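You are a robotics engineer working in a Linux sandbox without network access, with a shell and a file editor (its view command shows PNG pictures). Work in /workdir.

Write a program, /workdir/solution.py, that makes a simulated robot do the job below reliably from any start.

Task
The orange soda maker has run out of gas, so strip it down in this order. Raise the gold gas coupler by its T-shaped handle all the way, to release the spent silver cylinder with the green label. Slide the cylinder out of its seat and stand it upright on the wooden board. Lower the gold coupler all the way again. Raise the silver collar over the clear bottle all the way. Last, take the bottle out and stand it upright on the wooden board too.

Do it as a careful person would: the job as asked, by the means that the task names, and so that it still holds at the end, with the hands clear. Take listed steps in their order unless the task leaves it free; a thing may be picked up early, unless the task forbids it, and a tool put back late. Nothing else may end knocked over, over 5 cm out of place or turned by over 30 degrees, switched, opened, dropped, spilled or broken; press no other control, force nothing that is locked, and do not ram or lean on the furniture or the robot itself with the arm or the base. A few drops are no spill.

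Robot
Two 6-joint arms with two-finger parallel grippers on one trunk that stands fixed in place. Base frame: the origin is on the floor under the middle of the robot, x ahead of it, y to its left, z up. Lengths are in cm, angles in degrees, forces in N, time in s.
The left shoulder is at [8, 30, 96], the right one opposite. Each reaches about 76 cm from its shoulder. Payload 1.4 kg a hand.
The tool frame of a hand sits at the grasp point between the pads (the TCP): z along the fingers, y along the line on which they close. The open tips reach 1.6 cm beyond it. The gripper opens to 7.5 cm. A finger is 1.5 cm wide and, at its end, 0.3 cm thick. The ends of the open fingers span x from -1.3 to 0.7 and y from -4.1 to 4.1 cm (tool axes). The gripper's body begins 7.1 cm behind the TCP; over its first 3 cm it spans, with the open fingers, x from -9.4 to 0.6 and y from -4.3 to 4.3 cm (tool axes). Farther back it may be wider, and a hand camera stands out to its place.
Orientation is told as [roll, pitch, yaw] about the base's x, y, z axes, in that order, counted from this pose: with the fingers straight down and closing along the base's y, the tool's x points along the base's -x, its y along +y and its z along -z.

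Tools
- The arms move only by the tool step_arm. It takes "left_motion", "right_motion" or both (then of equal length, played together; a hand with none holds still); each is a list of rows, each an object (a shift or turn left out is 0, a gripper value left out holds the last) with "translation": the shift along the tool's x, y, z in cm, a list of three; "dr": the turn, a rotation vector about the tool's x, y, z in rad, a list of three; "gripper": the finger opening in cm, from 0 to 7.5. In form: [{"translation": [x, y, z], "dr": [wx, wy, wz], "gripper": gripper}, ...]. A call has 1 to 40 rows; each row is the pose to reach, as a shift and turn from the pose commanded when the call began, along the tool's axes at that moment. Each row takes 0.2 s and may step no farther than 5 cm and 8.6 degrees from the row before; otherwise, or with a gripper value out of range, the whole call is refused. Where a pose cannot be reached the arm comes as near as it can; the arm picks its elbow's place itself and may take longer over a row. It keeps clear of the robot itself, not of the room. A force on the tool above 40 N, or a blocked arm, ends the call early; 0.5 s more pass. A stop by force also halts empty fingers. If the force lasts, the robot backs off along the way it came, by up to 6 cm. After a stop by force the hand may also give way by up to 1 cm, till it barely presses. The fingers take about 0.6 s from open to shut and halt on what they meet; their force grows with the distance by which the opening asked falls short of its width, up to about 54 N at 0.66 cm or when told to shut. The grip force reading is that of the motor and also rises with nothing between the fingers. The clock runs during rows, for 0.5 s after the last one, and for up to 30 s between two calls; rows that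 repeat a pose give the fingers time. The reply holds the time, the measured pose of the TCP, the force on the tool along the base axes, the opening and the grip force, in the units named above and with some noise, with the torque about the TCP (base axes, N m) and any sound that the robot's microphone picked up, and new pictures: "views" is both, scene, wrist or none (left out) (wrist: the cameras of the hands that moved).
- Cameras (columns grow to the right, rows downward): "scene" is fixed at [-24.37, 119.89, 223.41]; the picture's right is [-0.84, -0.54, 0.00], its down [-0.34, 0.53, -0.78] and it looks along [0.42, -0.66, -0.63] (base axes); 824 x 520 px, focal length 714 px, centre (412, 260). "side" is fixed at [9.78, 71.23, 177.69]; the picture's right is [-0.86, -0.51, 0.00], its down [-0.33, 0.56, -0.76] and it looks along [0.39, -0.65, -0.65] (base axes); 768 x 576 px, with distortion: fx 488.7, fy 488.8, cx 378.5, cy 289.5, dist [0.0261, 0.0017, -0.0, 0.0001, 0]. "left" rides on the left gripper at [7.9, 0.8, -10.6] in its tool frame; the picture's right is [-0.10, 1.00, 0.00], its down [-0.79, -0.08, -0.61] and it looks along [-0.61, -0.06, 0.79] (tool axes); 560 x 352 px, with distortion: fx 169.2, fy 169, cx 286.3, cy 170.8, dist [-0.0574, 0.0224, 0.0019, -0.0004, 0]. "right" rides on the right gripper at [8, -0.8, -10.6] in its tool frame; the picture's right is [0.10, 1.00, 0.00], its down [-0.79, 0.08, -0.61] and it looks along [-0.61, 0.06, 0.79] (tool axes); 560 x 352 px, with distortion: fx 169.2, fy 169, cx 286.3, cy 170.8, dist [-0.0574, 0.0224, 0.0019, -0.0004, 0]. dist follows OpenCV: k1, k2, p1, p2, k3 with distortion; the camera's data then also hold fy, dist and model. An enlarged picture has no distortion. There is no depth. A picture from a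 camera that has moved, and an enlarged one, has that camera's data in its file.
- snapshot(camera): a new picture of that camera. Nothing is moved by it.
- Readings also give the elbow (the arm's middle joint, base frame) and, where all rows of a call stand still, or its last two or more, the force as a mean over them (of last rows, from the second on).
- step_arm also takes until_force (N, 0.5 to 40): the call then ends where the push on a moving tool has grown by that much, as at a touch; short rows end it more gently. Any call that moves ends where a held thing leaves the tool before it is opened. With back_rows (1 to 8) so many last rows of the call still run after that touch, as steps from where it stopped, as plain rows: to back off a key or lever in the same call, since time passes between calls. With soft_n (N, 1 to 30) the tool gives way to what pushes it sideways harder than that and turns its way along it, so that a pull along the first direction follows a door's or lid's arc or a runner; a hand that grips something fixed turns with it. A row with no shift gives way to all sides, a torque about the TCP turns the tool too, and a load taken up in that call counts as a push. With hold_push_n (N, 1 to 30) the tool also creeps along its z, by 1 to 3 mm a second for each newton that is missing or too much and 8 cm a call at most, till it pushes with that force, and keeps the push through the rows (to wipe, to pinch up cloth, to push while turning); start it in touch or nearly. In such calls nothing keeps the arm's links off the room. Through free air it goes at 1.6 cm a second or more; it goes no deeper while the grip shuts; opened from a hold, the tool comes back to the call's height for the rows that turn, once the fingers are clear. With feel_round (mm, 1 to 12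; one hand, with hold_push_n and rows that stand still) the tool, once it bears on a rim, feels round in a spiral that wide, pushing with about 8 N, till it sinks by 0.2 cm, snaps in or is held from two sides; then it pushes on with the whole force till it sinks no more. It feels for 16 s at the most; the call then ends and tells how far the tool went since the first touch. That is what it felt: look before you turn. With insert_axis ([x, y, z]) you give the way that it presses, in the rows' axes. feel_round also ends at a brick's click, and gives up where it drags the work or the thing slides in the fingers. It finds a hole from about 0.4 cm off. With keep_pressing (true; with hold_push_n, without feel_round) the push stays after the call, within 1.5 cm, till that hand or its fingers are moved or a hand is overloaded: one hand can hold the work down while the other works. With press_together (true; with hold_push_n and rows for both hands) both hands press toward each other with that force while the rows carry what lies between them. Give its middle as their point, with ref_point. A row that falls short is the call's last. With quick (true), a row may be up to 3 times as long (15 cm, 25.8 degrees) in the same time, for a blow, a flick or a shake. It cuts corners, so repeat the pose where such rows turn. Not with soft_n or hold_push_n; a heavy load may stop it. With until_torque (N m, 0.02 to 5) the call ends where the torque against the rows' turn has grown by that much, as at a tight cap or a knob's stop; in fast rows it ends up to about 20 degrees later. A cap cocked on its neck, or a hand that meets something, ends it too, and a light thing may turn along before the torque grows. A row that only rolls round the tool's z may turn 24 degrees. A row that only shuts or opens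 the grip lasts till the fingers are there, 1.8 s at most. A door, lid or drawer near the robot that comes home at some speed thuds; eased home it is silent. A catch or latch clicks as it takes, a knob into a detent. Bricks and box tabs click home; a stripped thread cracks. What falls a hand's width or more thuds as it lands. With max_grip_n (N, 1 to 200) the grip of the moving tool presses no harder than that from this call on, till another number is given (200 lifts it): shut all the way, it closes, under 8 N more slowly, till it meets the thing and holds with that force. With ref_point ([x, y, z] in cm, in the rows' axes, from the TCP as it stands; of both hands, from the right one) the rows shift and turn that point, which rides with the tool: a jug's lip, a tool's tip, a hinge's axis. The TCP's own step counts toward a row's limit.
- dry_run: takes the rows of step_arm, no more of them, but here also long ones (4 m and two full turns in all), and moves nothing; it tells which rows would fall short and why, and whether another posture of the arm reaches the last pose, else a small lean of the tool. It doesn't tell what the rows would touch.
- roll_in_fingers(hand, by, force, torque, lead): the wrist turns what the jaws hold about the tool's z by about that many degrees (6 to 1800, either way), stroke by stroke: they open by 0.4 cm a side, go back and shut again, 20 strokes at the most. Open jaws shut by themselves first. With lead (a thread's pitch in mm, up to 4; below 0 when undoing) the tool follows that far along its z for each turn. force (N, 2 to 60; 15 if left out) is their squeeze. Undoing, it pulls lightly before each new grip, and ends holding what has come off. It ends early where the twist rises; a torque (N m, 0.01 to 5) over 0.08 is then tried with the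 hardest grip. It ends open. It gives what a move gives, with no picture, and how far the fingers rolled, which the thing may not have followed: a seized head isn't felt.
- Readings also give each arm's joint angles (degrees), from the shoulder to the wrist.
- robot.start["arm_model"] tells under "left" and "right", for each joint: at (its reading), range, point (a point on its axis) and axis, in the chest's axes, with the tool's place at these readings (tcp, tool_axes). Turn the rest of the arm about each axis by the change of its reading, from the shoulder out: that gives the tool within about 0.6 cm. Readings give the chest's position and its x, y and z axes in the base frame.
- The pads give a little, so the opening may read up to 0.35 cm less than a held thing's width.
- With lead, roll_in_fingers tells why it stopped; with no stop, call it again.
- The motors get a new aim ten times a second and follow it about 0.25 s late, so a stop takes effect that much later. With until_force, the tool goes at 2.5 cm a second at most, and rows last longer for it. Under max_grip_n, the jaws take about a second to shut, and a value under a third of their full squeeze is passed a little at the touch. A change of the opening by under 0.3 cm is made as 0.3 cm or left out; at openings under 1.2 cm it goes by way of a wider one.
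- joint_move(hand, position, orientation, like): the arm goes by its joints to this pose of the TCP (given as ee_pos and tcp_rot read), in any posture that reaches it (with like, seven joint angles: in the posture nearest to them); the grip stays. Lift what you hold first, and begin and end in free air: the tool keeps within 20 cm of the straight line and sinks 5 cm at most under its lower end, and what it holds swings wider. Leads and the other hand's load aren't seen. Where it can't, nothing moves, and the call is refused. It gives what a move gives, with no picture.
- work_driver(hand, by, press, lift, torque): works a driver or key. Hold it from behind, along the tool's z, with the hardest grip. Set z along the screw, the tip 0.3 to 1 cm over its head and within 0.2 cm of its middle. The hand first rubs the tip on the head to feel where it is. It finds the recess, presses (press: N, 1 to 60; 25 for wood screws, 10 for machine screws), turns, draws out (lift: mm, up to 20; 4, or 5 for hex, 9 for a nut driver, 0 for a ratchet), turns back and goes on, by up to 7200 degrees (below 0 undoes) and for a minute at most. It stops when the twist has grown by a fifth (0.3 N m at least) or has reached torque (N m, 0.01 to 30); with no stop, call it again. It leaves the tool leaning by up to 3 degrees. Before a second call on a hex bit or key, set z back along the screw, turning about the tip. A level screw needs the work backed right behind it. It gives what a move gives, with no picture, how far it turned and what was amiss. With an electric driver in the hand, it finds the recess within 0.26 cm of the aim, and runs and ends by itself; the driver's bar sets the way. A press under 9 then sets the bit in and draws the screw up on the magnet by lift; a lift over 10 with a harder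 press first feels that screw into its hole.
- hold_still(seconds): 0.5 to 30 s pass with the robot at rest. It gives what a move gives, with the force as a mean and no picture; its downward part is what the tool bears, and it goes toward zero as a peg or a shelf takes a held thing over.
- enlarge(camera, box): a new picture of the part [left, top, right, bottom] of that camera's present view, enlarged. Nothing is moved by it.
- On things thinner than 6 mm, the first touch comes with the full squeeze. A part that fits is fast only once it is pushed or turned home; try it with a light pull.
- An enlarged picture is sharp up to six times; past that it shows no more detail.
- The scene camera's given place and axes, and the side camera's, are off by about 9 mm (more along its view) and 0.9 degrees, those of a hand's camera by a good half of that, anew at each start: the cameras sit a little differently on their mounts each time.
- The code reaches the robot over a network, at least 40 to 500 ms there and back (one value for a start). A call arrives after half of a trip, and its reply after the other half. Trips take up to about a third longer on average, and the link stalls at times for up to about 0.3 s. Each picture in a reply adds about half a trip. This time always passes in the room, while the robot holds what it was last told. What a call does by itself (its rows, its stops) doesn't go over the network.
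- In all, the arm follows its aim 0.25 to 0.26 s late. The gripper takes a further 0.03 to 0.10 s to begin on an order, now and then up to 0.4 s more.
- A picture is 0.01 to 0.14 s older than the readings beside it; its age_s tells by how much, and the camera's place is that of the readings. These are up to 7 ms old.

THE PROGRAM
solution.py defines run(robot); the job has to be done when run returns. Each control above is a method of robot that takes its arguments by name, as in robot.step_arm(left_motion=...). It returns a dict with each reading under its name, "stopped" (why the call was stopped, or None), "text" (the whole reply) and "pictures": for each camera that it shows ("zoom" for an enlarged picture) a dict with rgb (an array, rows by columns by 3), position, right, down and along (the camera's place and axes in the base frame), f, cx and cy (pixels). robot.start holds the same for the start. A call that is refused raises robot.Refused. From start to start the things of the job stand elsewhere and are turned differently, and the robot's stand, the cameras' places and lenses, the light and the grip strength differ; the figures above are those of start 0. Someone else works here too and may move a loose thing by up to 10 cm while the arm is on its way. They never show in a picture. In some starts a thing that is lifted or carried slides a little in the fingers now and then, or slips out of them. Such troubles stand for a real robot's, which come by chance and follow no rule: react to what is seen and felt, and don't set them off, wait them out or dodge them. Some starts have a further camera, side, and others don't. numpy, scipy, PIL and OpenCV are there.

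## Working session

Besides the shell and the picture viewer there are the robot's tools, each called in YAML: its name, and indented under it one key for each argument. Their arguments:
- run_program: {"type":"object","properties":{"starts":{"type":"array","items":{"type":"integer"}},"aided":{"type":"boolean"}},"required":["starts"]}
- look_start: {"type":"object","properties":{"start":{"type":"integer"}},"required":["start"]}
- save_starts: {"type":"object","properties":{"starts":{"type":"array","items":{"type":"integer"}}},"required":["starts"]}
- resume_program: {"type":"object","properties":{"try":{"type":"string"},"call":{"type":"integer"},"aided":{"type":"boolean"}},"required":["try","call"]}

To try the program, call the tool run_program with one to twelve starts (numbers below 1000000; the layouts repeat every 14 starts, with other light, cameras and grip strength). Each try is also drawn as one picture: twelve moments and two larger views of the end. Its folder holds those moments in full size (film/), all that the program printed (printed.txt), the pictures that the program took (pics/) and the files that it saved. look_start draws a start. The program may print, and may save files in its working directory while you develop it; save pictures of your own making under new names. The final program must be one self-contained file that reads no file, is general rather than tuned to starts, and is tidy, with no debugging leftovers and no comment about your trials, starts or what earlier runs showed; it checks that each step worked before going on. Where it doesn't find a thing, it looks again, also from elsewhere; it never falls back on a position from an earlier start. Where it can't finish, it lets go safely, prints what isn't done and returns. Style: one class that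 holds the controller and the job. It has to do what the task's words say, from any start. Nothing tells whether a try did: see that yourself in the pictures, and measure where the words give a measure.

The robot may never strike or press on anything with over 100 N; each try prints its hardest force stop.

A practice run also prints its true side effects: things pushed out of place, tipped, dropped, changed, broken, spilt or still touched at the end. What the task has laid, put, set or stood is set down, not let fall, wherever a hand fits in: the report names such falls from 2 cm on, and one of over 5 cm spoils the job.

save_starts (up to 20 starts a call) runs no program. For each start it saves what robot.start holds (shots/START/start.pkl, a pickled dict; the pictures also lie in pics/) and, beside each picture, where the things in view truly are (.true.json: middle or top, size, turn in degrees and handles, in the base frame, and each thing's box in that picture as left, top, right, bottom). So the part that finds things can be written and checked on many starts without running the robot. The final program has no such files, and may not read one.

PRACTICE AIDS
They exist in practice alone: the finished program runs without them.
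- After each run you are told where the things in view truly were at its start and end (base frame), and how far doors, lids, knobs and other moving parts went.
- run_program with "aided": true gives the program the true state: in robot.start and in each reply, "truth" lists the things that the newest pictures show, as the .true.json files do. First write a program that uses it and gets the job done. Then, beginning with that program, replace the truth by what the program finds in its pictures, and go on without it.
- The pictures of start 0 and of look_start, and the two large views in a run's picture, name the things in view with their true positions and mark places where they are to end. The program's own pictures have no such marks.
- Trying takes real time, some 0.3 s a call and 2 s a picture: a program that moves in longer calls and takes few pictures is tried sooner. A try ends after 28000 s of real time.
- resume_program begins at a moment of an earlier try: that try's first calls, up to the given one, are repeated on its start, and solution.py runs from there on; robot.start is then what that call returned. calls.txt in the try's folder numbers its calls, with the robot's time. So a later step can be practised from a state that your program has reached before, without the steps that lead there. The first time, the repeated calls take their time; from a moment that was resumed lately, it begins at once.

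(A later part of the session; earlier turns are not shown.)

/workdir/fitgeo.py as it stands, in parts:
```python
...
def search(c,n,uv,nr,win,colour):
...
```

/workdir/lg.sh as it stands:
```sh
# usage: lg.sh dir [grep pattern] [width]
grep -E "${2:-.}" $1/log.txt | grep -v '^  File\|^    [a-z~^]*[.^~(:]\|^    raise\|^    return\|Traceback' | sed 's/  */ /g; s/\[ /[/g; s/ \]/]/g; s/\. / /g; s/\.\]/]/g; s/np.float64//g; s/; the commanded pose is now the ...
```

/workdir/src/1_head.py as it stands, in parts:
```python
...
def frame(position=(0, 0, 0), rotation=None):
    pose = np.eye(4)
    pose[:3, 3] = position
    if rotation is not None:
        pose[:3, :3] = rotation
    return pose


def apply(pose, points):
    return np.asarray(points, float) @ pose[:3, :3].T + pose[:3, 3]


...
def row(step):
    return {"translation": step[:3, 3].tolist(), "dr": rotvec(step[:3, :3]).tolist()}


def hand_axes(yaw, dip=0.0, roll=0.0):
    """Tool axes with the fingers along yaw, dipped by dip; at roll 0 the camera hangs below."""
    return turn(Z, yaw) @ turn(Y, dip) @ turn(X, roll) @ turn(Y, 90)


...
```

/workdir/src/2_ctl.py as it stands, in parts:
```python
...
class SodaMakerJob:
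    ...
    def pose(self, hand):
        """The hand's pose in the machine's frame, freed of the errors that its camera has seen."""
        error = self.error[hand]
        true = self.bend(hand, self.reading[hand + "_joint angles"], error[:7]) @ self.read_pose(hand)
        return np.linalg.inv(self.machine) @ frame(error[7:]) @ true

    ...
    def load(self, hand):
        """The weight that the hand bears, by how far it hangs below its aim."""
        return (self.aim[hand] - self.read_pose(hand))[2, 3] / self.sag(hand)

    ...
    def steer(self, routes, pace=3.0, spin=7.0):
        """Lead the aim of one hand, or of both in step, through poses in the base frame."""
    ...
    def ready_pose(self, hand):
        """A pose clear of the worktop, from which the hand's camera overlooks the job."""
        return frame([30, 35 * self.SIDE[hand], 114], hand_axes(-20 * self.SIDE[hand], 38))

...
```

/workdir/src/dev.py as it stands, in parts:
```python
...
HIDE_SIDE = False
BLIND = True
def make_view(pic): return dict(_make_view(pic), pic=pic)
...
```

```bash
cd /workdir && sh lg.sh runs/038_start1 . 330 | awk '/>> stand_cyl/{f=1} f' | grep -v 'share 0.00' | sed 's/| m.*col [0-9.]* /| /; s/bot\[.*//' | awk '/>> carry right/{g=1} g' | cut -c1-230 | head -70
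```

```text
>> carry right [-10.9 7 0] 65 @81
82 192s r n33 [-11.1 7.1 14.8] [65 0 0] lag [0.2 -0.1 -1.2] F[1 0 3] w5.76 | cyl[-11.5 7.1 -0]t0 
 done hop [-11.3 7.1 0.6] | cyl[-11.5 7.1 -0]t0 
>> release right @82
83 193s r n1 [-11.1 7.1 14.8] [65 0 0] lag [0.2 -0.1 -1.2] F[0 -2 4] w5.76 | cyl[-11.5 7.1 -0]t0 
 fit083_17 share 0.87 moved [0 0 0.1] [0.3 -0.6 -0] 0.1s
84 195s r n3 [-11.2 7.1 14.8] [65 0 0] lag [-0.2 0 -0.6] F[2 0 1] w5.76 | cyl[-11.5 7.1 -0]t0 
 done hop [-11.4 7.2 0.7] | cyl[-11.5 7.1 -0]t0 
85 196s r n1 [-11.2 7.1 14.9] [65 0 1] lag [-0 0 -0] F[1 0 -2] w5.76 | cyl[-11.4 7.1 -0]t0 
86 197s r n1 [-11.2 7.1 14.8] [65 0 1] lag [-0 0 -0] F[0 -1 0] w7.47 | cyl[-11.4 7.2 -0]t0 
87 200s r n8 [-15.4 -2.8 16.3] [65 0 0] lag [-0.3 -0 -0.2] F[4 1 0] w7.47 | cyl[-11.4 7.2 -0]t0 
 done release | cyl[-11.4 7.2 -0]t0 
88 206s r n24 [-44.5 -55.1 11.1] [-76 58 -1] lag [-0.1 -0.4 0.1] F[0 3 0] w7.47 | cyl[-11.4 7.2 -0]t0 
>> survey @88
>> find_machine side @88
>> search_machine @89
>> find_machine scene @89
>> search_machine @90
91 212s l n13 [-28.7 44.4 21.9] [-18 39 2] lag [0.1 -0 0.2] F[-1 -3 -6] w7.50 | cyl[-11.4 7.2 -0]t0 
92 213s l n1 [-28.6 44.4 22] [-18 39 2] lag [0.1 0 0.1] F[-1 -1 -2] w7.50 | cyl[-11.4 7.2 -0]t0 
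 fit092_18 share 0.81 moved [0.7 0.9 0] [0.7 -0.7 -2.1] 0.2s
 board092_19 [-1.3 36.4] 1 q0.47 true [-1.7 36.2] 0 0.2s
 thing092_20 cylinder at [-12.4 8.3 0] q0.51 true [-11.4 7.2 -0] 0.4s
93 217s l n10 [-21.1 15.1 19.6] [-28 26 1] lag [0.2 -0.1 0.6] F[-5 3 -4] w7.50 | cyl[-11.4 7.2 -0]t0 
94 218s l n1 [-21.1 15.1 19.7] [-28 26 1] lag [0.2 -0.1 0.4] F[-3 2 -3] w7.50 | cyl[-11.4 7.2 -0]t0 
 fit094_21 share 0.64 moved [-0.4 -0.5 -0.1] [-1.2 -0.1 0.9] 0.3s
 board094_22 [59.5 31.1] 84 q0.53 true [-1.7 36.2] 0 0.2s
 thing094_23 cylinder at [-11.5 7.1 0] q0.72 true [-11.4 7.2 -0] 0.4s
95 225s l n25 [-46.2 72.1 10.5] [81 61 4] lag [-0.2 0.3 0] F[-2 -6 -4] w7.50 | cyl[-11.4 7.2 -0]t0 
>> stand_cylinder @95
>> pick left cylinder -70.0 @95
>> grasp left cylinder @95
96 228s l n13 [-29.1 44.2 22.2] [-18 40 1] lag [0.3 -0.3 0.2] F[-2 0 -2] w7.50 | cyl[-11.4 7.2 -0]t0 
97 232s l n10 [-16.3 20.4 15.9] [-70 21 0] lag [0.3 -0.4 0.3] F[-3 -1 -2] w7.50 | cyl[-11.4 7.2 -0]t0 
98 233s l n1 [-16.3 20.3 15.9] [-70 21 0] lag [0.3 -0.4 0.3] F[-3 -1 -2] w7.50 | cyl[-11.4 7.2 -0]t0 
 fit098_24 share 0.76 moved [-0 -0 0.5] [2.1 0.6 0] 0.1s
 target [-11.5 6.5 0] err [-0.3 -0.2 0 -0.4 -2.2 0.6 1.9 -0.8 -2.5 -2.1]
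99 234s l n3 [-13.7 13 16.2] [-70 -1 1] lag [0 -0.3 -0.6] F[3 0 2] w7.50 | cyl[-11.4 7.2 -0]t0 
100 236s l n1 [-13.9 13.1 15.1] [-70 0 0] lag [0 -0.3 -0.5] F[1 1 2] w7.50 | cyl[-11.4 7.2 -0]t0 
101 237s l n1 [-13.9 13.1 15.1] [-70 0 0] lag [0 -0.3 -0.5] F[0 0 1] w7.50 | cyl[-11.4 7.2 -0]t0 
 fit101_25 share 0.85 moved [0.1 -0.1 -0] [-0.3 0.2 0] 0.1s
 target [-12.2 6.8 0] err [-0.3 -0.2 0 -0.3 -2 0.6 1.4 -0.9 -2.5 -1.9]
102 238s l n2 [-13.8 10.7 14.4] [-70 1 -1] lag [0.3 -0.3 0] F[-5 1 0] w7.50 | cyl[-11.4 7.2 -0]t0 
103 240s l n5 [-12.2 6.7 14.4] [-70 0 0] lag [0.3 -0.2 -0] F[-4 2 0] w7.50 | cyl[-11.4 7.2 -0]t0 
104 242s l n1 [-12.1 6.7 14.5] [-70 0 0] lag [0.2 -0.2 -0] F[-3 2 0] w5.73 | cyl[-11.4 7.2 -0]t0 
105 243s l n1 [-12.1 6.7 14.5] [-70 0 0] lag [0.2 -0.2 -0] F[-3 2 0] w5.73 | cyl[-11.4 7.2 -0]t0 
 fit105_26 share 0.86 moved [-0.1 0.2 -0] [-2.6 -0.4 -0] 0.1s
 done pick [-12.2 6.9 -0] | cyl[-11.4 7.2 -0]t0 
>> carry left [54 36.5 2.2] -44.4 @105
106 249s l n39 [12 26.2 20.7] [-56 1 -1] lag [42.5 9.4 -6.2] F[-8 -1 -10] w5.73 !! ['left hand out of reach, approached as far as the arm can: row 19 (row 19: the arm is stretched; short by 3.4 cm and 1.0 degrees)'] | cyl[12.6 26.
!! setback in hop a pose was out of reach
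!! setback in carry a pose was out of reach
!! setback in stand_cylinder a pose was out of reach
>> put_down left @106
>> carry left [-10.9 7 0] -56.4 @106
107 257s l n32 [-14.6 6.5 14.7] [-57 0 -1] lag [3.8 0.3 -0.8] F[-2 2 2] w5.73 | cyl[-14 7.1 0.1]t1 
 done hop [-14.9 6.6 0.1] | cyl[-14 7.1 0.1]t1 
108 260s l n8 [-14.7 6.6 14.6] [-59 -1 0] lag [3.9 0.2 -0.7] F[-7 5 1] w5.73 | cyl[-14.2 7.1 -0]t1 
 done hop [-14.9 6.6 0.1] | cyl[-14.2 7.1 -0]t1 
 done put_down [-14.9 6.6 0.1] | cyl[-14.2 7.1 -0]t1 
109 261s l n3 [-16.9 6.8 14.6] [-57 -2 2] lag [2.1 -0.2 -0] F[8 -3 -1] w5.73 | cyl[-16 7.3 -0]t4 
110 262s l n1 [-18.2 6.1 14] [-60 -1 0] lag [3.4 0.5 0.5] F[2 -2 0] w7.50 | cyl[-18.1 7.3 -0.4]t13 
111 265s l n8 [-23.4 15.8 15.6] [-60 -1 0] lag [3.2 0.4 0.2] F[3 -2 0] w7.50 !! ['heard: thud'] | cyl[-14.5 30.4 -101.7]t90 
112 271s l n25 [-48.2 73.1 9.3] [79 58 0] lag [2.2 0.2 0.4] F[0 -4 -1] w7.50 | cyl[-13.9 30.9 -101.7]t90 
>> survey @113
>> find_machine side @113
>> search_machine @114
>> find_machine scene @114
>> search_machine @115
116 279s l n13 [-28.8 43.8 22.2] [-18 40 2] lag [0.1 0.1 0.2] F[-1 1 -2] w7.50 | cyl[-13.9 30.9 -101.7]t90 
```

```bash
cd /workdir && python3 - <<'EOF'
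import pickle,glob,numpy as np
np.set_printoptions(precision=2,suppress=True)
s=pickle.load(open(sorted(glob.glob('shots/*/start.pkl'))[0],'rb')); m=s['arm_model']['left']
for k,v in m.items(): print(k, np.array(v).round(2).tolist())
EOF
grep -h -o 'out of reach, approached[^]]*' runs/0[23]*/log.txt | sed 's/row [0-9]*/row N/g; s/[0-9]*\.[0-9]/X/g' | sort | uniq -c; grep -l 'out of reach, appr' runs/02[7-9]*/log.txt runs/03*/log.txt; sed -n 106,107p runs/038_start1/calls.txt | cut -c1-400
```

```text
at [-0.3, 26.59, 0.0, 93.19, 59.87, 89.76, -0.25]
range [[-148.0, 173.0], [-88.0, 118.0], [0.0, 0.0], [2.0, 175.0], [-88.0, 88.0], [2.0, 178.0], [-118.0, 118.0]]
point [[6.0, 30.0, -4.09], [8.0, 30.01, 0.0], [8.0, 30.01, 0.0], [19.82, 30.07, 23.61], [44.06, 30.19, 16.65], [48.06, 30.22, 9.27], [44.13, 30.18, 5.72]]
axis [[0.0, 0.0, -1.0], [-0.01, 1.0, 0.0], [0.0, 0.0, 0.0], [-0.01, 1.0, 0.0], [-0.01, 1.0, 0.0], [1.0, 0.01, 0.01], [-0.01, 0.0, 1.0]]
      1 out of reach, approached as far as the arm can: row N (row N: joint 4 at its end (1 is at the shoulder); short by X cm and X degrees)'
      1 out of reach, approached as far as the arm can: row N (row N: the arm can't take that pose from this posture; short by X cm and X degrees)"
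     96 out of reach, approached as far as the arm can: row N (row N: the arm is stretched; short by X cm and X degrees)'
runs/029_start38/log.txt
runs/034_start36/log.txt
runs/034_start52/log.txt
runs/034_start53/log.txt
runs/035_start64/log.txt
runs/036_start0/log.txt
runs/036_start1/log.txt
runs/036_start4/log.txt
runs/038_start1/log.txt
106 249.0 s step_arm
107 256.9 s step_armTraceback (most recent call last):
  File "<stdin>", line 4, in <module>
numpy._core._exceptions._UFuncOutputCastingError: Cannot cast ufunc 'multiply' output from dtype('float64') to dtype('bool') with casting rule 'same_kind'
```

```bash
cd /workdir && sed -i 's/^BLIND = True/BLIND = False/' src/dev.py && cat src/1_head.py src/2_ctl.py > solution.py && cat >> solution.py <<'EOF'

def span(s, hand, pose):
    wrist = apply(pose, [-4.3, 0, -16.7]) - np.add(s.robot.start["arm_model"][hand]["point"][0], s.reading["chest position"])
    outward = wrist * [1, 1, 0] / np.linalg.norm(wrist[:2])
    pointing = (pose[:3, 2] @ outward) * outward + pose[2, 2] * Z
    return wrist - 7.4 * pointing / np.linalg.norm(pointing) - 2.0 * outward - 4.1 * Z
def run(robot):
    s = SodaMakerJob(robot)
    for hand, side in s.SIDE.items():
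        s.steer({hand: [s.ready_pose(hand)]})
        for p, ax in (([60, 5 * side, 120], hand_axes(-68 * side, 0, 90 * side)), ([60, 12 * side, 105], hand_axes(0)), ([60, 35 * side, 115], hand_axes(-42 * side)), ([55, 20 * side, 114], hand_axes(-10 * side, -12)), ([55, 10 * side, 128], hand_axes(-55 * side, 0, 90 * side))):
            P = frame(p, ax); a = span(s, hand, P); u = a / np.linalg.norm(a)
            poses = [frame((r - np.linalg.norm(a)) * u) @ P for r in np.arange(48, 55.9, 0.2)]
            t = robot.dry_run(**{hand + '_motion': [row(np.linalg.inv(s.aim[hand]) @ q) for q in poses]})['text']
            m = re.search(r'row (\d+)', t)
            print(hand, p, m and round(float(np.linalg.norm(span(s, hand, poses[int(m[1]) - 1]))), 2), t[:230].replace('\n', ' '))
EOF
python3 -c "import solution"
```

```text
(no output)
```

run_program:
  starts: [8]
  aided: true

```text
start 8: the program ran to its end; ended at 9 s after 12 calls; force stops 0; side effects: none; picture: runs/039_start8/film.png
truly, at the start (base frame, cm): gas coupler middle [60.7, -22.5, 121.3], slid to -0.0 (shut 0.0, open 5.2); gas cylinder middle [63.0, -22.5, 106.2], turned 180.0 degrees; wooden board middle [60.6, 20.7, 92.1], turned -90.0 degrees; soda maker collar middle [63.0, -6.6, 116.6], slid to 4.5 (shut 0.0, open 4.5); soda bottle middle [63.0, -7.8, 103.8], turned 180.0 degrees; milk jug middle [65.3, 47.1, 96.0], turned -80.0 degrees; dish cloth middle [58.2, -58.2, 91.1], its own corners [[48.8, -48.4, 91.1], [48.3, -67.1, 91.1], [67.1, -67.7, 91.1], [67.6, -49.1, 91.1]], 100% lying open; cutlery drawer middle [70.7, 18.0, 77.1], slid to 0.0 (shut 0.0, open 41.0); soda maker middle [63.0, -14.0, 109.5], turned 180.0 degrees; candle drawer middle [70.4,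 -47.0, 76.9], slid to 0.0 (shut 0.0, open 41.0); ice drawer middle [73.0, -48.0, 95.5], slid to 0.0 (shut 0.0, open 14.0); ice button middle [67.5, -42.0, 113.0], slid to -0.0 (shut 0.0, open 0.2); wrapping drawer middle [70.7, 18.0, 61.2], slid to 0.0 (shut 0.0, open 41.0)
truly, at the end (base frame, cm): gas coupler middle [60.7, -22.5, 121.3], slid to -0.0 (shut 0.0, open 5.2); gas cylinder middle [63.0, -22.5, 106.2], turned 180.0 degrees; wooden board middle [60.6, 20.7, 92.1], turned -90.0 degrees; soda maker collar middle [63.0, -6.6, 116.6], slid to 4.5 (shut 0.0, open 4.5); soda bottle middle [63.0, -7.8, 103.8], turned 180.0 degrees; ice button middle [67.5, -42.0, 113.0], slid to -0.0 (shut 0.0, open 0.2); soda maker middle [63.0, -14.0, 109.5], turned 180.0 degrees; milk jug middle [65.3, 47.1, 96.0], turned -80.0 degrees; dish cloth middle [58.2, -58.2, 91.1], its own corners [[48.8, -48.4, 91.1], [48.3, -67.1, 91.1], [67.1, -67.7, 91.1], [67.6, -49.1, 91.1]], 100% lying open; fizz button middle [63.0, -9.0, 128.3], slid to -0.0 (shut 0.0, open 0.2)
truly, parts that move: gas coupler slides from 0 (shut) to 52 (open) mm: -0 at the start, -0 to -0 on the way, -0 at the end; soda maker collar slides from 0 (shut) to 45 (open) mm: 45 at the start, 45 to 45 on the way, 45 at the end; cutlery drawer slides from 0 (shut) to 410 (open) mm: 0 at the start, 0 to 0 on the way, 0 at the end; candle drawer slides from 0 (shut) to 410 (open) mm: 0 at the start, 0 to 0 on the way, 0 at the end; ice drawer slides from 0 (shut) to 140 (open) mm: 0 at the start, 0 to 0 on the way, 0 at the end; ice button slides from 0 (shut) to 2 (open) mm: -0 at the start, -0 to -0 on the way, -0 at the end; wrapping drawer slides from 0 (shut) to 410 (open) mm: 0 at the start, 0 to 0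 on the way, 0 at the end; fizz button slides from 0 (shut) to 2 (open) mm: -0 at the start, -0 to -0 on the way, -0 at the end
20] 52.0 left hand would fall short: row 21, 22, 23, 24, 25, 26, 27, 28, 29, 30, 31, 32, 33, 34, 35, 36, 37, 38, 39, 40 (row 21: the arm is stretched; short by 0.4 cm and 0.0 degrees; no clear posture reaches the last pose from here)
left [60, 12, 105] 51.8 left hand would fall short: row 20, 21, 22, 23, 24, 25, 26, 27, 28, 29, 30, 31, 32, 33, 34, 35, 36, 37, 38, 39, 40 (row 20: the arm is stretched; short by 0.3 cm and 0.0 degrees; no clear posture reaches the last pose from here)
left [60, 35, 115] 52.0 left hand would fall short: row 21, 22, 23, 24, 25, 26, 27, 28, 29, 30, 31, 32, 33, 34, 35, 36, 37, 38, 39, 40 (row 21: the arm is stretched; short by 0.4 cm and 0.0 degrees; no clear posture reaches the last pose from here; it do
left [55, 20, 114] 52.0 left hand would fall short: row 21, 22, 23, 24, 25, 26, 27, 28, 29, 30, 31, 32, 33, 34, 35, 36, 37, 38, 39, 40 (row 21: the arm is stretched; short by 0.5 cm and 0.0 degrees; no clear posture reaches the last pose from here)
left [55, 10, 128] 52.0 left hand would fall short: row 21, 22, 23, 24, 25, 26, 27, 28, 29, 30, 31, 32, 33, 34, 35, 36, 37, 38, 39, 40 (row 21: the arm is stretched; short by 0.4 cm and 0.0 degrees; no clear posture reaches the last pose from here)
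right [60, -5, 120] 52.2 right hand would fall short: row 22, 23, 24, 25, 26, 27, 28, 29, 30, 31, 32, 33, 34, 35, 36, 37, 38, 39, 40 (row 22: the arm is stretched; short by 0.5 cm and 0.0 degrees; no clear posture reaches the last pose from here)
right [60, -12, 105] 52.0 right hand would fall short: row 21, 22, 23, 24, 25, 26, 27, 28, 29, 30, 31, 32, 33, 34, 35, 36, 37, 38, 39, 40 (row 21: the arm is stretched; short by 0.4 cm and 0.0 degrees; no clear posture reaches the last pose from here)
right [60, -35, 115] 52.0 right hand would fall short: row 21, 22, 23, 24, 25, 26, 27, 28, 29, 30, 31, 32, 33, 34, 35, 36, 37, 38, 39, 40 (row 21: the arm is stretched; short by 0.5 cm and 0.0 degrees; no clear posture reaches the last pose from here; it d
right [55, -20, 114] 52.0 right hand would fall short: row 21, 22, 23, 24, 25, 26, 27, 28, 29, 30, 31, 32, 33, 34, 35, 36, 37, 38, 39, 40 (row 21: the arm is stretched; short by 0.5 cm and 0.0 degrees; no clear posture reaches the last pose from here)
right [55, -10, 128] 52.0 right hand would fall short: row 21, 22, 23, 24, 25, 26, 27, 28, 29, 30, 31, 32, 33, 34, 35, 36, 37, 38, 39, 40 (row 21: the arm is stretched; short by 0.3 cm and 0.0 degrees; no clear posture reaches the last pose from here)
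```

```bash
cd /workdir && ls && wc -l src/*.py && cat src/1_head.py
```

```text
__pycache__
a.png
b.png
base.py
c.png
crop.py
errs.pkl
exp1.py
fitfing.py
fitgeo.py
geo.pkl
geo.py
good_022.py
job.py
job_009.py
kin.py
layouts.pkl
lg.sh
log.txt
m0.png
m1.png
m2.png
m3.png
mk.sh
mont.py
o1
o2
o3
o4
off.py
ov.py
pics
rep.py
runs
shots
solution.py
src
st1.py
st2.py
start0
start36.py
t1.py
t10.py
t11.py
t12.py
t13.py
t14.py
t15.py
t16.py
t17.py
t18.py
t19.py
t2.py
t20.py
t21.py
t22.py
t23.py
t24.py
t25.py
t26.py
t27.pkl
t27.py
t28.py
t29.py
t3.py
t30.py
t31.py
t32.py
t33.py
t34.pkl
t34.py
t35.py
t36.py
t37.py
t4.py
t5.py
t6.py
t7.py
t8.py
t9.py
tab.py
   475 src/1_head.py
   471 src/1_head_v5.py
   471 src/1_head_v6.py
   734 src/2_ctl.py
   159 src/2_ctl_old.py
   457 src/2_ctl_v2.py
   465 src/2_ctl_v3.py
   677 src/2_ctl_v4.py
   700 src/2_ctl_v5.py
   717 src/2_ctl_v6.py
    97 src/dev.py
  5423 total
"""Strip down the soda maker: gas coupler up, cylinder onto the board, coupler down,
collar up, bottle onto the board.

Things are found by fitting the outlines of solid models to the pictures. The job is
planned in the machine's frame: the origin lies on the worktop under the machine's middle,
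x points away from the robot, y towards the bottle's side and z up. Lengths are in cm.
"""
import re
from contextlib import suppress
from functools import partial

import cv2
import numpy as np
from scipy.linalg import expm
from scipy.spatial import ConvexHull
from scipy.spatial.transform import Rotation

X, Y, Z = np.eye(3)

# The things of the job, in the machine's frame.
PLATE_SIZE = np.array([14.0, 25.0, 1.6])
PLATE_TOP = PLATE_SIZE[2]
SEAT = {"cylinder": np.array([0.0, -8.5, PLATE_TOP]), "bottle": np.array([0.0, 6.2, PLATE_TOP])}
CYLINDER_HEIGHT = 27.2
BOARD_SIZE = np.array([36.0, 25.0, 2.2])
TRAVEL = {"coupler": 5.2, "collar": 4.5}
BODY_POINTS = np.array([[x, -2, z] for x in (-3, 3) for z in range(6, 32, 4)]
                       + [[x, y, 35] for x in (-3, 0, 3) for y in range(-3, 11, 3)])
GRIP_RANGE = {"coupler": (0.65, 1.75), "collar": (0.65, 1.75), "column": (4.8, 6.5),
              "cylinder": (5.3, 6.3), "bottle": (3.55, 4.55)}
FOOT_RADIUS = {"cylinder": 2.9, "bottle": 3.9}
GRASP_HEIGHT = {"cylinder": 14.4, "bottle": 21.2}
# Where a hand stops to look on its way in: the distance left, and how far it dips for that.
STOPS = {"coupler": ((10, 0), (5, 0)), "collar": ((10, 0), (5, 0)), "column": ((12, 20), (5, 0)),
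         "cylinder": ((14, 20), (7, 0)), "bottle": ((13, 0), (6.5, 0))}
OPENING = {"coupler": (3.6, 3.0), "collar": (3.6, 3.0), "column": (7.2, 7.2),  # going in, going out
           "cylinder": (7.5, 7.5), "bottle": (6.0, 7.5)}
SQUEEZE = {"bottle": 25}
USUAL_WEIGHT = {"cylinder": 13.6, "bottle": 2.1}  # N, as the arm's sag shows it
OUTSIDE = np.array([-10.0, -17.5, 3.0])  # where the cylinder is clear of the machine
BOTTLE_OUT = np.array([-4.4, 8.8, 3.5])  # where the bottle is clear of the collar
COLUMN_HOLD = np.array([-3.2, -1.75, 12.5])
WAYSIDE = np.array([-10.9, 7.0, 0.0])  # where the right hand leaves it for the left one
BOARD_PLACE = {"cylinder": np.array([8.0, 41.0, 2.2]), "bottle": np.array([-7.0, 25.0, 2.2])}
WORK_AREA = np.array([[x, y, 0] for x in (-26, 24) for y in (-24, 60)]
                     + [[x, y, 38] for x in (-14, 10) for y in (-20, 45)])
# Where the machine is looked for, in the base frame.
WORKTOP_SPOTS = np.array([[x, y, 91.0] for x in range(30, 95, 2) for y in range(-55, 55, 2)])

# Outline of one open finger as the hand's camera sees it, in the tool's frame.
FINGER_OUTLINE = np.array([[-3.65, 3.75, -3.0], [-2.35, 3.75, -1.0], [-0.61, 3.75, 1.29],
                           [0.5, 3.75, 1.23], [0.55, 3.95, 1.23], [0.6, 4.13, 0.0],
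                           [0.6, 4.41, -1.5], [0.6, 5.05, -3.0]])
OPEN = 7.5
HAND_LENGTH, WRIST_REACH = 16.7, 57.0
JOINT_ERROR = np.array([0.7, 1.5, 0.0, 1.8, 1.8, 1.3, 3.5])  # degrees by which a reading may be off
JOINT_STIFFNESS = 100 * np.array([80, 80, np.inf, 80, 40, 10, 10])  # N cm per radian
MOST_FORCE = 36.0
FAIR_FIT, GOOD_FIT, FIRM_FIT, CLOSE_FIT = 0.25, 0.4, 0.45, 0.55  # shares of an outline that lie on edges
LIKELY, SURE = 0.53, 0.66


class Setback(Exception):
    """A step did not go as planned and has to be begun anew."""


# ---------------------------------------------------------------- geometry

def frame(position=(0, 0, 0), rotation=None):
    pose = np.eye(4)
    pose[:3, 3] = position
    if rotation is not None:
        pose[:3, :3] = rotation
    return pose


def apply(pose, points):
    return np.asarray(points, float) @ pose[:3, :3].T + pose[:3, 3]


def turn(axis, degrees):
    return Rotation.from_rotvec(np.radians(degrees) * np.asarray(axis, float)).as_matrix()


def rotvec(rotation):
    return Rotation.from_matrix(rotation).as_rotvec()


def difference(start, end):
    """The shift and the turn that lead from one pose to another."""
    return np.r_[end[:3, 3] - start[:3, 3], rotvec(end[:3, :3] @ start[:3, :3].T)]


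def nudged(pose, change):
    return frame(pose[:3, 3] + change[:3], Rotation.from_rotvec(change[3:]).as_matrix() @ pose[:3, :3])


def row(step):
    return {"translation": step[:3, 3].tolist(), "dr": rotvec(step[:3, :3]).tolist()}


def hand_axes(yaw, dip=0.0, roll=0.0):
    """Tool axes with the fingers along yaw, dipped by dip; at roll 0 the camera hangs below."""
    return turn(Z, yaw) @ turn(Y, dip) @ turn(X, roll) @ turn(Y, 90)


def heading(yaw, descent=0.0):
    return turn(Z, yaw) @ X - descent * Z


def grid(half, spacing):
    """Level offsets that fill a square."""
    ticks = np.arange(-half, half + spacing / 2, spacing)
    return np.array([[x, y, 0.0] for x in ticks for y in ticks])


def beyond(pose, size, points):
    """How far points lie outside the footprint of a slab; negative inside it."""
    return (np.abs(apply(np.linalg.inv(pose), points)[..., :2]) - size[:2] / 2).max(axis=-1)


def shifts(spread, axes=(X, Y, Z)):
    """Twists of the shifts that a fit may make, each as long as its likely size."""
    return [np.r_[spread * axis, 0, 0, 0] for axis in axes]


def turns(degrees, pivot, axes=(X, Y, Z)):
    """Twists of the turns about a pivot that a fit may make."""
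    return [np.radians(degrees) * np.r_[np.cross(pivot, axis), axis] for axis in axes]


def motion_of(twist):
    matrix = np.zeros((4, 4))
    matrix[:3, :3] = np.cross(np.eye(3), twist[3:])
    matrix[:3, 3] = twist[:3]
    return expm(matrix)


# ---------------------------------------------------------------- solid models

def solid(points, colour=None):
    """A convex solid; one with a colour guides the coarse search of a fit."""
    planes = np.unique(ConvexHull(points).equations.round(4), axis=0)
    return {"points": np.asarray(points, float), "planes": planes, "colour": colour}


def box(low, high, radius, colour=None):
    low, high = np.array(low, float), np.array(high, float)
    octant = np.sin(np.pi / 8 * np.array([[i, j, 4 - i - j] for i in range(5) for j in range(5 - i)]))
    octant /= np.linalg.norm(octant, axis=1, keepdims=True)
    corner = (high - low) / 2 - radius + radius * octant
    signs = [(a, b, c) for a in (-1, 1) for b in (-1, 1) for c in (-1, 1)]
    return solid(np.vstack([(low + high) / 2 + corner * sign for sign in signs]), colour)


def lathe(profile, colour=None):
    """A round solid about z, from pairs of radius and height."""
    angle = np.linspace(0, 2 * np.pi, 32, endpoint=False)
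    ring = np.c_[np.cos(angle), np.sin(angle), 0 * angle]
    return solid(np.vstack([radius * ring + height * Z for radius, height in profile]), colour)


def placed(solids, pose):
    inverse = np.linalg.inv(pose)
    return [dict(s, points=apply(pose, s["points"]), planes=s["planes"] @ inverse) for s in solids]


PLATE = box(PLATE_SIZE * [-0.5, -0.5, 0], PLATE_SIZE * [0.5, 0.5, 1], 0.5)
BODY = [box([-4.5, -4.5, 1.6], [4.5, 0.75, 31.6], 1.1, "orange"),
        box([-5.17, -4.5, 31.55], [5.17, 11.15, 37.0], 1.7, "orange"),
        box([-1.56, -10.1, 36.1], [1.56, -4.6, 37.0], 0.2),
        *placed([lathe([(3.38, 0.0), (3.38, 3.3)])], frame(SEAT["cylinder"]))]
SLIDERS = {"coupler": [box([-7.96, -9.57, 29.25], [-1.4, -7.43, 30.35], 0.4, "black"),
                       *placed([lathe([(1.38, 26.25), (1.38, 28.8)])], frame(SEAT["cylinder"]))],
           "collar": [box([-1.8, 8.8, 24.77], [1.8, 13.5, 25.86], 0.4, "black"),
                      *placed([lathe([(2.5, 22.7), (2.7, 23.0), (2.7, 24.75), (2.5, 25.05)])],
                              frame(SEAT["bottle"]))]}
LOOSE = {"cylinder": [lathe([(2.92, 8.0), (2.92, 15.5)], "green"),
                      lathe([(2.9, 0.0), (2.9, 22.0), (1.24, 25.05)]),
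                      lathe([(0.85, 25.05), (0.85, CYLINDER_HEIGHT)])],
         "bottle": [lathe([(3.9, 0.0), (3.9, 14.05), (2.04, 20.5)]),
                    lathe([(2.04, 20.5), (2.04, 22.5)])]}
BOARD = [box(BOARD_SIZE * [-0.5, -0.5, 0], BOARD_SIZE * [0.5, 0.5, 1], 0.6, "wood")]


def gripper_hulls(opening):
    """Corner points of the two fingers and of the gripper's body, in the tool's frame."""
    finger = np.array([[0.7, 0, 1.4], [-0.7, 0, 1.4], [0.7, 0.3, 1.4], [0.7, 2.7, -5.5],
                       [0.7, 0, -6], [-6, 0, -6], [-6, 1.5, -6]]) + opening / 2 * Y
    body = [[x, y, z] for x in (-9.4, -0.5) for y in (-5, 5) for z in (-6, -12)]
    return [finger, finger * [1, -1, 1], np.array(body, float)]


# ---------------------------------------------------------------- pictures

def ramp(value, low, high):
    return np.clip((value - low) / (high - low), 0, 1)


def make_view(picture):
    """A picture with its camera's pose and with a map for each colour that is looked for."""
    rgb = cv2.GaussianBlur(picture["rgb"].astype(np.float32), (0, 0), 0.7)
    red, green, blue = np.moveaxis(rgb, 2, 0)
    log = np.log(rgb + 15)
    light = log.mean(axis=2)
    usual = np.median(light)
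    redness = (red - green) / (red + 10)
    yellowness = np.log((green + 8) / (blue + 8)) - 0.6 * np.log((red + 8) / (green + 8))
    axes = np.column_stack([picture["right"], picture["down"], picture["along"]])
    return {"pose": frame(picture["position"], Rotation.from_matrix(axes).as_matrix()),
            "focal": np.array([picture["f"], picture.get("fy", picture["f"])]),
            "centre": np.array([picture["cx"], picture["cy"]]) - 0.5,
            "dist": picture.get("dist", np.zeros(5)),
            "log": log,
            "clear": np.ones(light.shape, np.float32),
            "orange": ramp(redness, 0.33, 0.55),
            "green": ramp((np.minimum(green, 1.4 * blue) - red) / (green + 10), 0.05, 0.35),
            "wood": (ramp(yellowness, 0.04, 0.16) * ramp(light - usual, -0.4, 0.0)
                     * ramp(redness, 0.45, 0.35)),
            "black": ramp(light - usual, 0.3, -0.9) * ramp(redness, 0.5, 0.3)}


def in_camera(view, points):
    return (points - view["pose"][:3, 3]) @ view["pose"][:3, :3]


def project(view, points):
    local = in_camera(view, points)
    x, y = np.clip(local[:, :2] / np.maximum(local[:, 2:], 0.1), -3, 3).T
    k1, k2, p1, p2, k3 = view["dist"]
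    r2 = x * x + y * y
    gain = 1 + r2 * (k1 + r2 * (k2 + r2 * k3))
    bent = np.c_[x * gain + 2 * p1 * x * y + p2 * (r2 + 2 * x * x),
                 y * gain + 2 * p2 * x * y + p1 * (r2 + 2 * y * y)]
    return bent * view["focal"] + view["centre"]


def read(image, pixels, outside=0.0):
    """An image's values at an array of pixels of two or three dimensions."""
    values = cv2.remap(image, np.array(pixels, np.float32, ndmin=3), None, cv2.INTER_LINEAR,
                       borderMode=cv2.BORDER_CONSTANT, borderValue=outside)
    return values[0] if pixels.ndim == 2 else values


def hidden(points, eye, blocker, margin):
    """Which points lie in or behind a solid, grown by a margin, as seen from the eye."""
    normals, offsets = blocker["planes"][:, :3], blocker["planes"][:, 3]
    slope = (points - eye) @ normals.T
    crossing = (margin - offsets - normals @ eye) / np.where(np.abs(slope) < 1e-9, 1e-9, slope)
    enter = np.where(slope < 0, crossing, -np.inf).max(axis=1)
    leave = np.where(slope > 0, crossing, np.inf).min(axis=1)
    return (enter < leave) & (enter < 1) & (leave > 0)


def outline(view, solids, blockers=(), spacing=0.5):
    """The visible points of the solids' outlines, their directions and their colours."""
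    eye = view["pose"][:3, 3]
    points, tangents, colours = [np.zeros((0, 3))], [np.zeros((0, 3))], []
    for part in solids:
        local = in_camera(view, part["points"])
        ahead = local[:, 2] > 1
        if ahead.sum() < 8:
            continue
        corners = part["points"][ahead][ConvexHull(local[ahead, :2] / local[ahead, 2:]).vertices]
        sides = np.roll(corners, -1, axis=0) - corners
        lengths = np.linalg.norm(sides, axis=1)
        ends = np.cumsum(lengths)
        along = np.arange(spacing / 2, ends[-1], spacing)
        side = np.searchsorted(ends, along)
        tangent = sides[side] / lengths[side, None]
        point = corners[side] + tangent * (along - ends[side] + lengths[side])[:, None]
        seen = read(view["clear"], project(view, point)) > 0.99
        for other in [*solids, *blockers]:
            if other is not part and seen.any():
                margin = -0.1 if part["colour"] == "green" else 0.1
                seen[seen] = ~hidden(point[seen], eye, other, margin)
        points.append(point[seen])
        tangents.append(tangent[seen])
        colours += [part["colour"]] * int(seen.sum())
    return np.vstack(points), np.vstack(tangents), np.array(colours, object)


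def linearise(view, points, tangents, twists):
    """Pixels, outward normals, pixels per cm and the pixels' change under each twist."""
    pixels = project(view, points)
    along = project(view, points + 0.01 * tangents) - pixels
    normals = along[:, ::-1] * [1, -1] / np.maximum(np.linalg.norm(along, axis=1, keepdims=True), 1e-9)
    scale = view["focal"][0] / in_camera(view, points)[:, 2]
    change = [(project(view, points + 1e-3 * (t[:3] + np.cross(t[3:], points))) - pixels) / 1e-3
              for t in twists]
    return pixels, normals, scale, np.array(change)


def search_colours(view, outline_, twists, amounts, spread, band):
    """The step in the twists that best puts each colour inside its outline and not outside."""
    points, tangents, colours = outline_
    pixels, normals, scale, change = linearise(view, points, tangents, twists)
    reach = np.maximum(band * scale, 1.5)
    maps = {}
    for colour in set(colours) - {None}:
        blurred = cv2.GaussianBlur(view[colour], (0, 0), 0.6 * float(np.median(reach)))
        maps[colour] = np.where(view["clear"] > 0, blurred, np.nan).astype(np.float32)
    random = np.random.default_rng(0)
    mean, cover = np.zeros(len(twists)), spread ** 2 * np.eye(len(twists))
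    for _ in range(8):
        steps = random.multivariate_normal(mean, cover, 400)
        score = -0.002 * len(points) * ((amounts + steps) ** 2).sum(axis=1) / np.sqrt(len(twists))
        for colour, image in maps.items():
            own = colours == colour
            moved = pixels[own] + np.tensordot(steps, change[:, own], 1)
            out = normals[own] * reach[own, None]
            score += np.nansum(read(image, moved - out, np.nan) - read(image, moved + out, np.nan), axis=1)
        best = steps[np.argsort(score)[-40:]]
        mean, cover = best.mean(axis=0), 0.15 * cover + np.atleast_2d(np.cov(best.T))
    return mean


def nearest_edges(view, pixels, normals, window, darker_inside=False):
    """For each pixel: how far along its normal the strongest edge lies, and whether there is one."""
    ticks = np.linspace(-1, 1, 25)
    line = pixels[:, None] + (window[:, None] * ticks)[..., None] * normals[:, None]
    step = read(view["log"], line + normals[:, None]) - read(view["log"], line - normals[:, None])
    strength = step.mean(axis=2) * np.sqrt(3) if darker_inside else np.linalg.norm(step, axis=2)
    peak = np.argmax(strength * (1 - 0.3 * ticks ** 2), axis=1)
    inner = np.clip(peak, 1, len(ticks) - 2)
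    before, top, after = (strength[np.arange(len(peak)), inner + k] for k in (-1, 0, 1))
    fine = np.clip(0.5 * (before - after) / np.minimum(before - 2 * top + after, -1e-6), -0.5, 0.5)
    return window * (ticks[inner] + fine * (ticks[1] - ticks[0])), (peak == inner) & (top > 0.1)


def fit(view, trace, twists, bands=(1.2, 0.5), windows=(0.6, 0.45, 0.3, 0.3, 0.25), darker_inside=False):
    """Move a model by the given twists until its outline lies on the picture's edges.

    trace(view) gives the model's outline. Returns the model's motion and the share of the
    outline that then has an edge right on it.
    """
    twists = np.array(twists)
    amounts, share = np.zeros(len(twists)), 0.0
    for stage, size in enumerate([*bands, *windows]):
        moved = dict(view, pose=motion_of(-amounts @ twists) @ view["pose"])
        points, tangents, colours = trace(moved)
        if len(points) < 12:
            return np.eye(4), 0.0
        if stage < len(bands):
            amounts += search_colours(moved, (points, tangents, colours), twists, amounts,
                                      1.3 if stage == 0 else 0.5, size)
            continue
        pixels, normals, scale, change = linearise(moved, points, tangents, twists)
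        window = np.maximum(size * scale, 2.0 + 2 * size)
        offset, found = nearest_edges(moved, pixels, normals, window, darker_inside)
        slopes = (change * normals).sum(axis=2).T
        step = np.zeros(len(twists))
        for _ in range(4):
            misfit = (offset - slopes @ step) / (0.4 * window)
            weight = found / (1 + misfit ** 2) ** 2 / (0.8 ** 2 + (0.1 * scale) ** 2)
            step = np.linalg.solve(slopes.T @ (slopes * weight[:, None]) + np.eye(len(twists)),
                                   slopes.T @ (weight * offset) - amounts)
        amounts += step
        share = np.mean(found & (np.abs(offset - slopes @ step) < np.maximum(0.12 * scale, 0.8)))
    return motion_of(amounts @ twists), share


def fit_solids(view, solids, twists, blockers=(), **stages):
    return fit(view, lambda moved: outline(moved, solids, blockers), twists, **stages)


def best_fit(view, solids, twists, blockers=()):
    """The best of the fits that begin with a wide, a narrow and no search for the colours."""
    return max((fit_solids(view, solids, twists, blockers, bands=bands) for bands in ((), (0.5,), (1.2, 0.5))),
               key=lambda result: result[1])


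def edge_maps(view):
    """For each of twelve directions, a map of where the picture changes just along it."""
    if "edges" not in view:
        across, down = (cv2.Sobel(view["log"], cv2.CV_32F, *order) / 4 for order in ((1, 0), (0, 1)))
        steps = [np.linalg.norm(float(np.cos(angle)) * across + float(np.sin(angle)) * down, axis=2)
                 for angle in np.radians(np.arange(0, 180, 15))]
        view["edges"] = np.array([cv2.dilate(ramp(steps[k] - 3 * steps[k - 6], 0.02, 0.08), np.ones((3, 3)))
                                  for k in range(12)])
    return view["edges"]


def evidence(view, solids, blockers, offsets):
    """How well the picture shows the solids' outline at some offsets from their place, and how much of it."""
    points, tangents, colours = outline(view, solids, blockers)
    if len(points) < 12:
        return np.zeros(len(offsets)), 0.0
    normals = linearise(view, points, tangents, [])[1]
    direction = np.round(np.degrees(np.arctan2(normals[:, 1], normals[:, 0])) / 15).astype(int) % 12
    pixels = project(view, (offsets[:, None] + points).reshape(-1, 3)).reshape(len(offsets), -1, 2)
    columns, rows = np.moveaxis(np.clip(pixels + 0.5, 0, np.array(view["clear"].shape[::-1]) - 1).astype(int), 2, 0)
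    score = edge_maps(view)[direction, rows, columns]
    inside, outside = (pixels + side * 2.5 * normals for side in (-1, 1))
    score -= (colours == "green") * 0.6 * (1 - read(view["green"], inside))
    score -= (colours == "black") * 0.6 * (read(view["log"], inside) > read(view["log"], outside)).mean(axis=2)
    whole = sum(np.ptp(part["points"], axis=0).sum() for part in solids)
    return (score * read(view["clear"], pixels)).mean(axis=1), min(1.0, 0.5 * len(points) / whole)


def finger_outline(_view):
    """Points along the outlines of both open fingers, in the tool's frame."""
    sides = np.diff(FINGER_OUTLINE, axis=0)
    points = np.vstack([FINGER_OUTLINE[:-1] + share * sides for share in np.arange(0.1, 1, 0.2)])
    tangents = np.tile(sides / np.linalg.norm(sides, axis=1, keepdims=True), (5, 1))
    return (np.vstack([points, points * [1, -1, 1]]), np.vstack([tangents, tangents * [-1, 1, -1]]),
            np.array(["black"] * 2 * len(points), object))


def mask_gripper(view, mount, opening):
    """Mark the part of a hand camera's picture that its own gripper covers."""
    own = dict(view, pose=mount)
    for corners in gripper_hulls(opening):
        hull = cv2.convexHull(project(own, corners).round().astype(np.int32))
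        cv2.fillConvexPoly(view["clear"], hull, 0.0)
    view["clear"] = cv2.erode(view["clear"], np.ones((7, 7)), borderValue=0.0)


def orangeness(view, points):
    """How orange the picture is, on average, over each set of points."""
    pixels = project(view, points.reshape(-1, 3)).reshape(*points.shape[:-1], 2)
    return read(view["orange"], pixels).mean(axis=-1)


def guess_machine(view):
    """Poses in the base frame at which the picture's orange patches could be the machine."""
    contents = [part for name, seat in SEAT.items() for part in placed(LOOSE[name], frame(seat))]
    score = orangeness(view, WORKTOP_SPOTS[:, None] + BODY_POINTS)
    for _ in range(3):
        spot = WORKTOP_SPOTS[np.argmax(score)]
        score[np.linalg.norm(WORKTOP_SPOTS - spot, axis=1) < 10] = 0
        twists = shifts(3, (X, Y)) + shifts(1.2, [Z]) + turns(4, spot, [Z]) + turns(0.6, spot)
        for yaw in (0, -15, 15):
            guess = frame(spot, turn(Z, yaw))
            pose = fit_solids(view, placed(BODY[:2], guess), twists, placed(contents, guess),
                              bands=(2.0, 1.0, 0.5))[0] @ guess
            if orangeness(view, apply(pose, BODY_POINTS)) > 0.2:
                yield pose


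def search_board(view, blockers):
    """The board's likeliest pose in the machine's frame, and how well it fits the picture."""
    spots = (grid(60, 1.0) + [0, 25, BOARD_SIZE[2]]).reshape(121, 121, 3)
    wood = read(view["wood"], project(view, spots.reshape(-1, 3))).reshape(121, 121)
    cover, pose = -np.inf, None
    for yaw in range(0, 180, 6):
        outside = beyond(frame(rotation=turn(Z, yaw)), BOARD_SIZE, grid(26, 1.0)).reshape(53, 53)
        kernel = (outside < 0) - 1.3 * ((outside > 0) & (outside < 4))
        score = cv2.filter2D(wood, -1, kernel, borderType=cv2.BORDER_CONSTANT) / np.prod(BOARD_SIZE[:2])
        if score.max() > cover:
            cover, pose = score.max(), frame(spots.reshape(-1, 3)[score.argmax()] * [1, 1, 0], turn(Z, yaw))
    motion, share = fit_solids(view, placed(BOARD, pose), shifts(2, (X, Y)) + turns(5, pose[:3, 3], [Z]),
                               blockers)
    return motion @ pose, min(1.5 * cover, share)


def search_standing(views, name, near, ground, blockers):
    """The likeliest foot of an upright thing around a place, and how well the views show it there."""
    feet = ground(near + grid(14.85, 0.3)).reshape(100, 100, 3)
    shown, in_view = np.zeros((100, 100)), np.full((100, 100), 0.2)
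    for view in views:
        score, part = np.zeros((2, 100, 100))
        for tile in [np.s_[i:i + 20, j:j + 20] for i in range(0, 100, 20) for j in range(0, 100, 20)]:
            middle = feet[tile][10, 10]
            scores, part[tile] = evidence(view, placed(LOOSE[name], frame(middle)), blockers,
                                          feet[tile].reshape(-1, 3) - middle)
            score[tile] = scores.reshape(20, 20)
        shown += part * (score + cv2.dilate(score, np.ones((3, 3)))) / 2
        in_view += part
    quality = shown / in_view
    for blocker in blockers:
        distance = ((feet + 12 * Z) @ blocker["planes"][:, :3].T + blocker["planes"][:, 3]).max(axis=2)
        quality[distance < FOOT_RADIUS[name] - 0.5] = 0
    best = np.argmax(quality - 0.005 * np.linalg.norm(feet - near, axis=2))
    return feet.reshape(-1, 3)[best], quality.ravel()[best]
```

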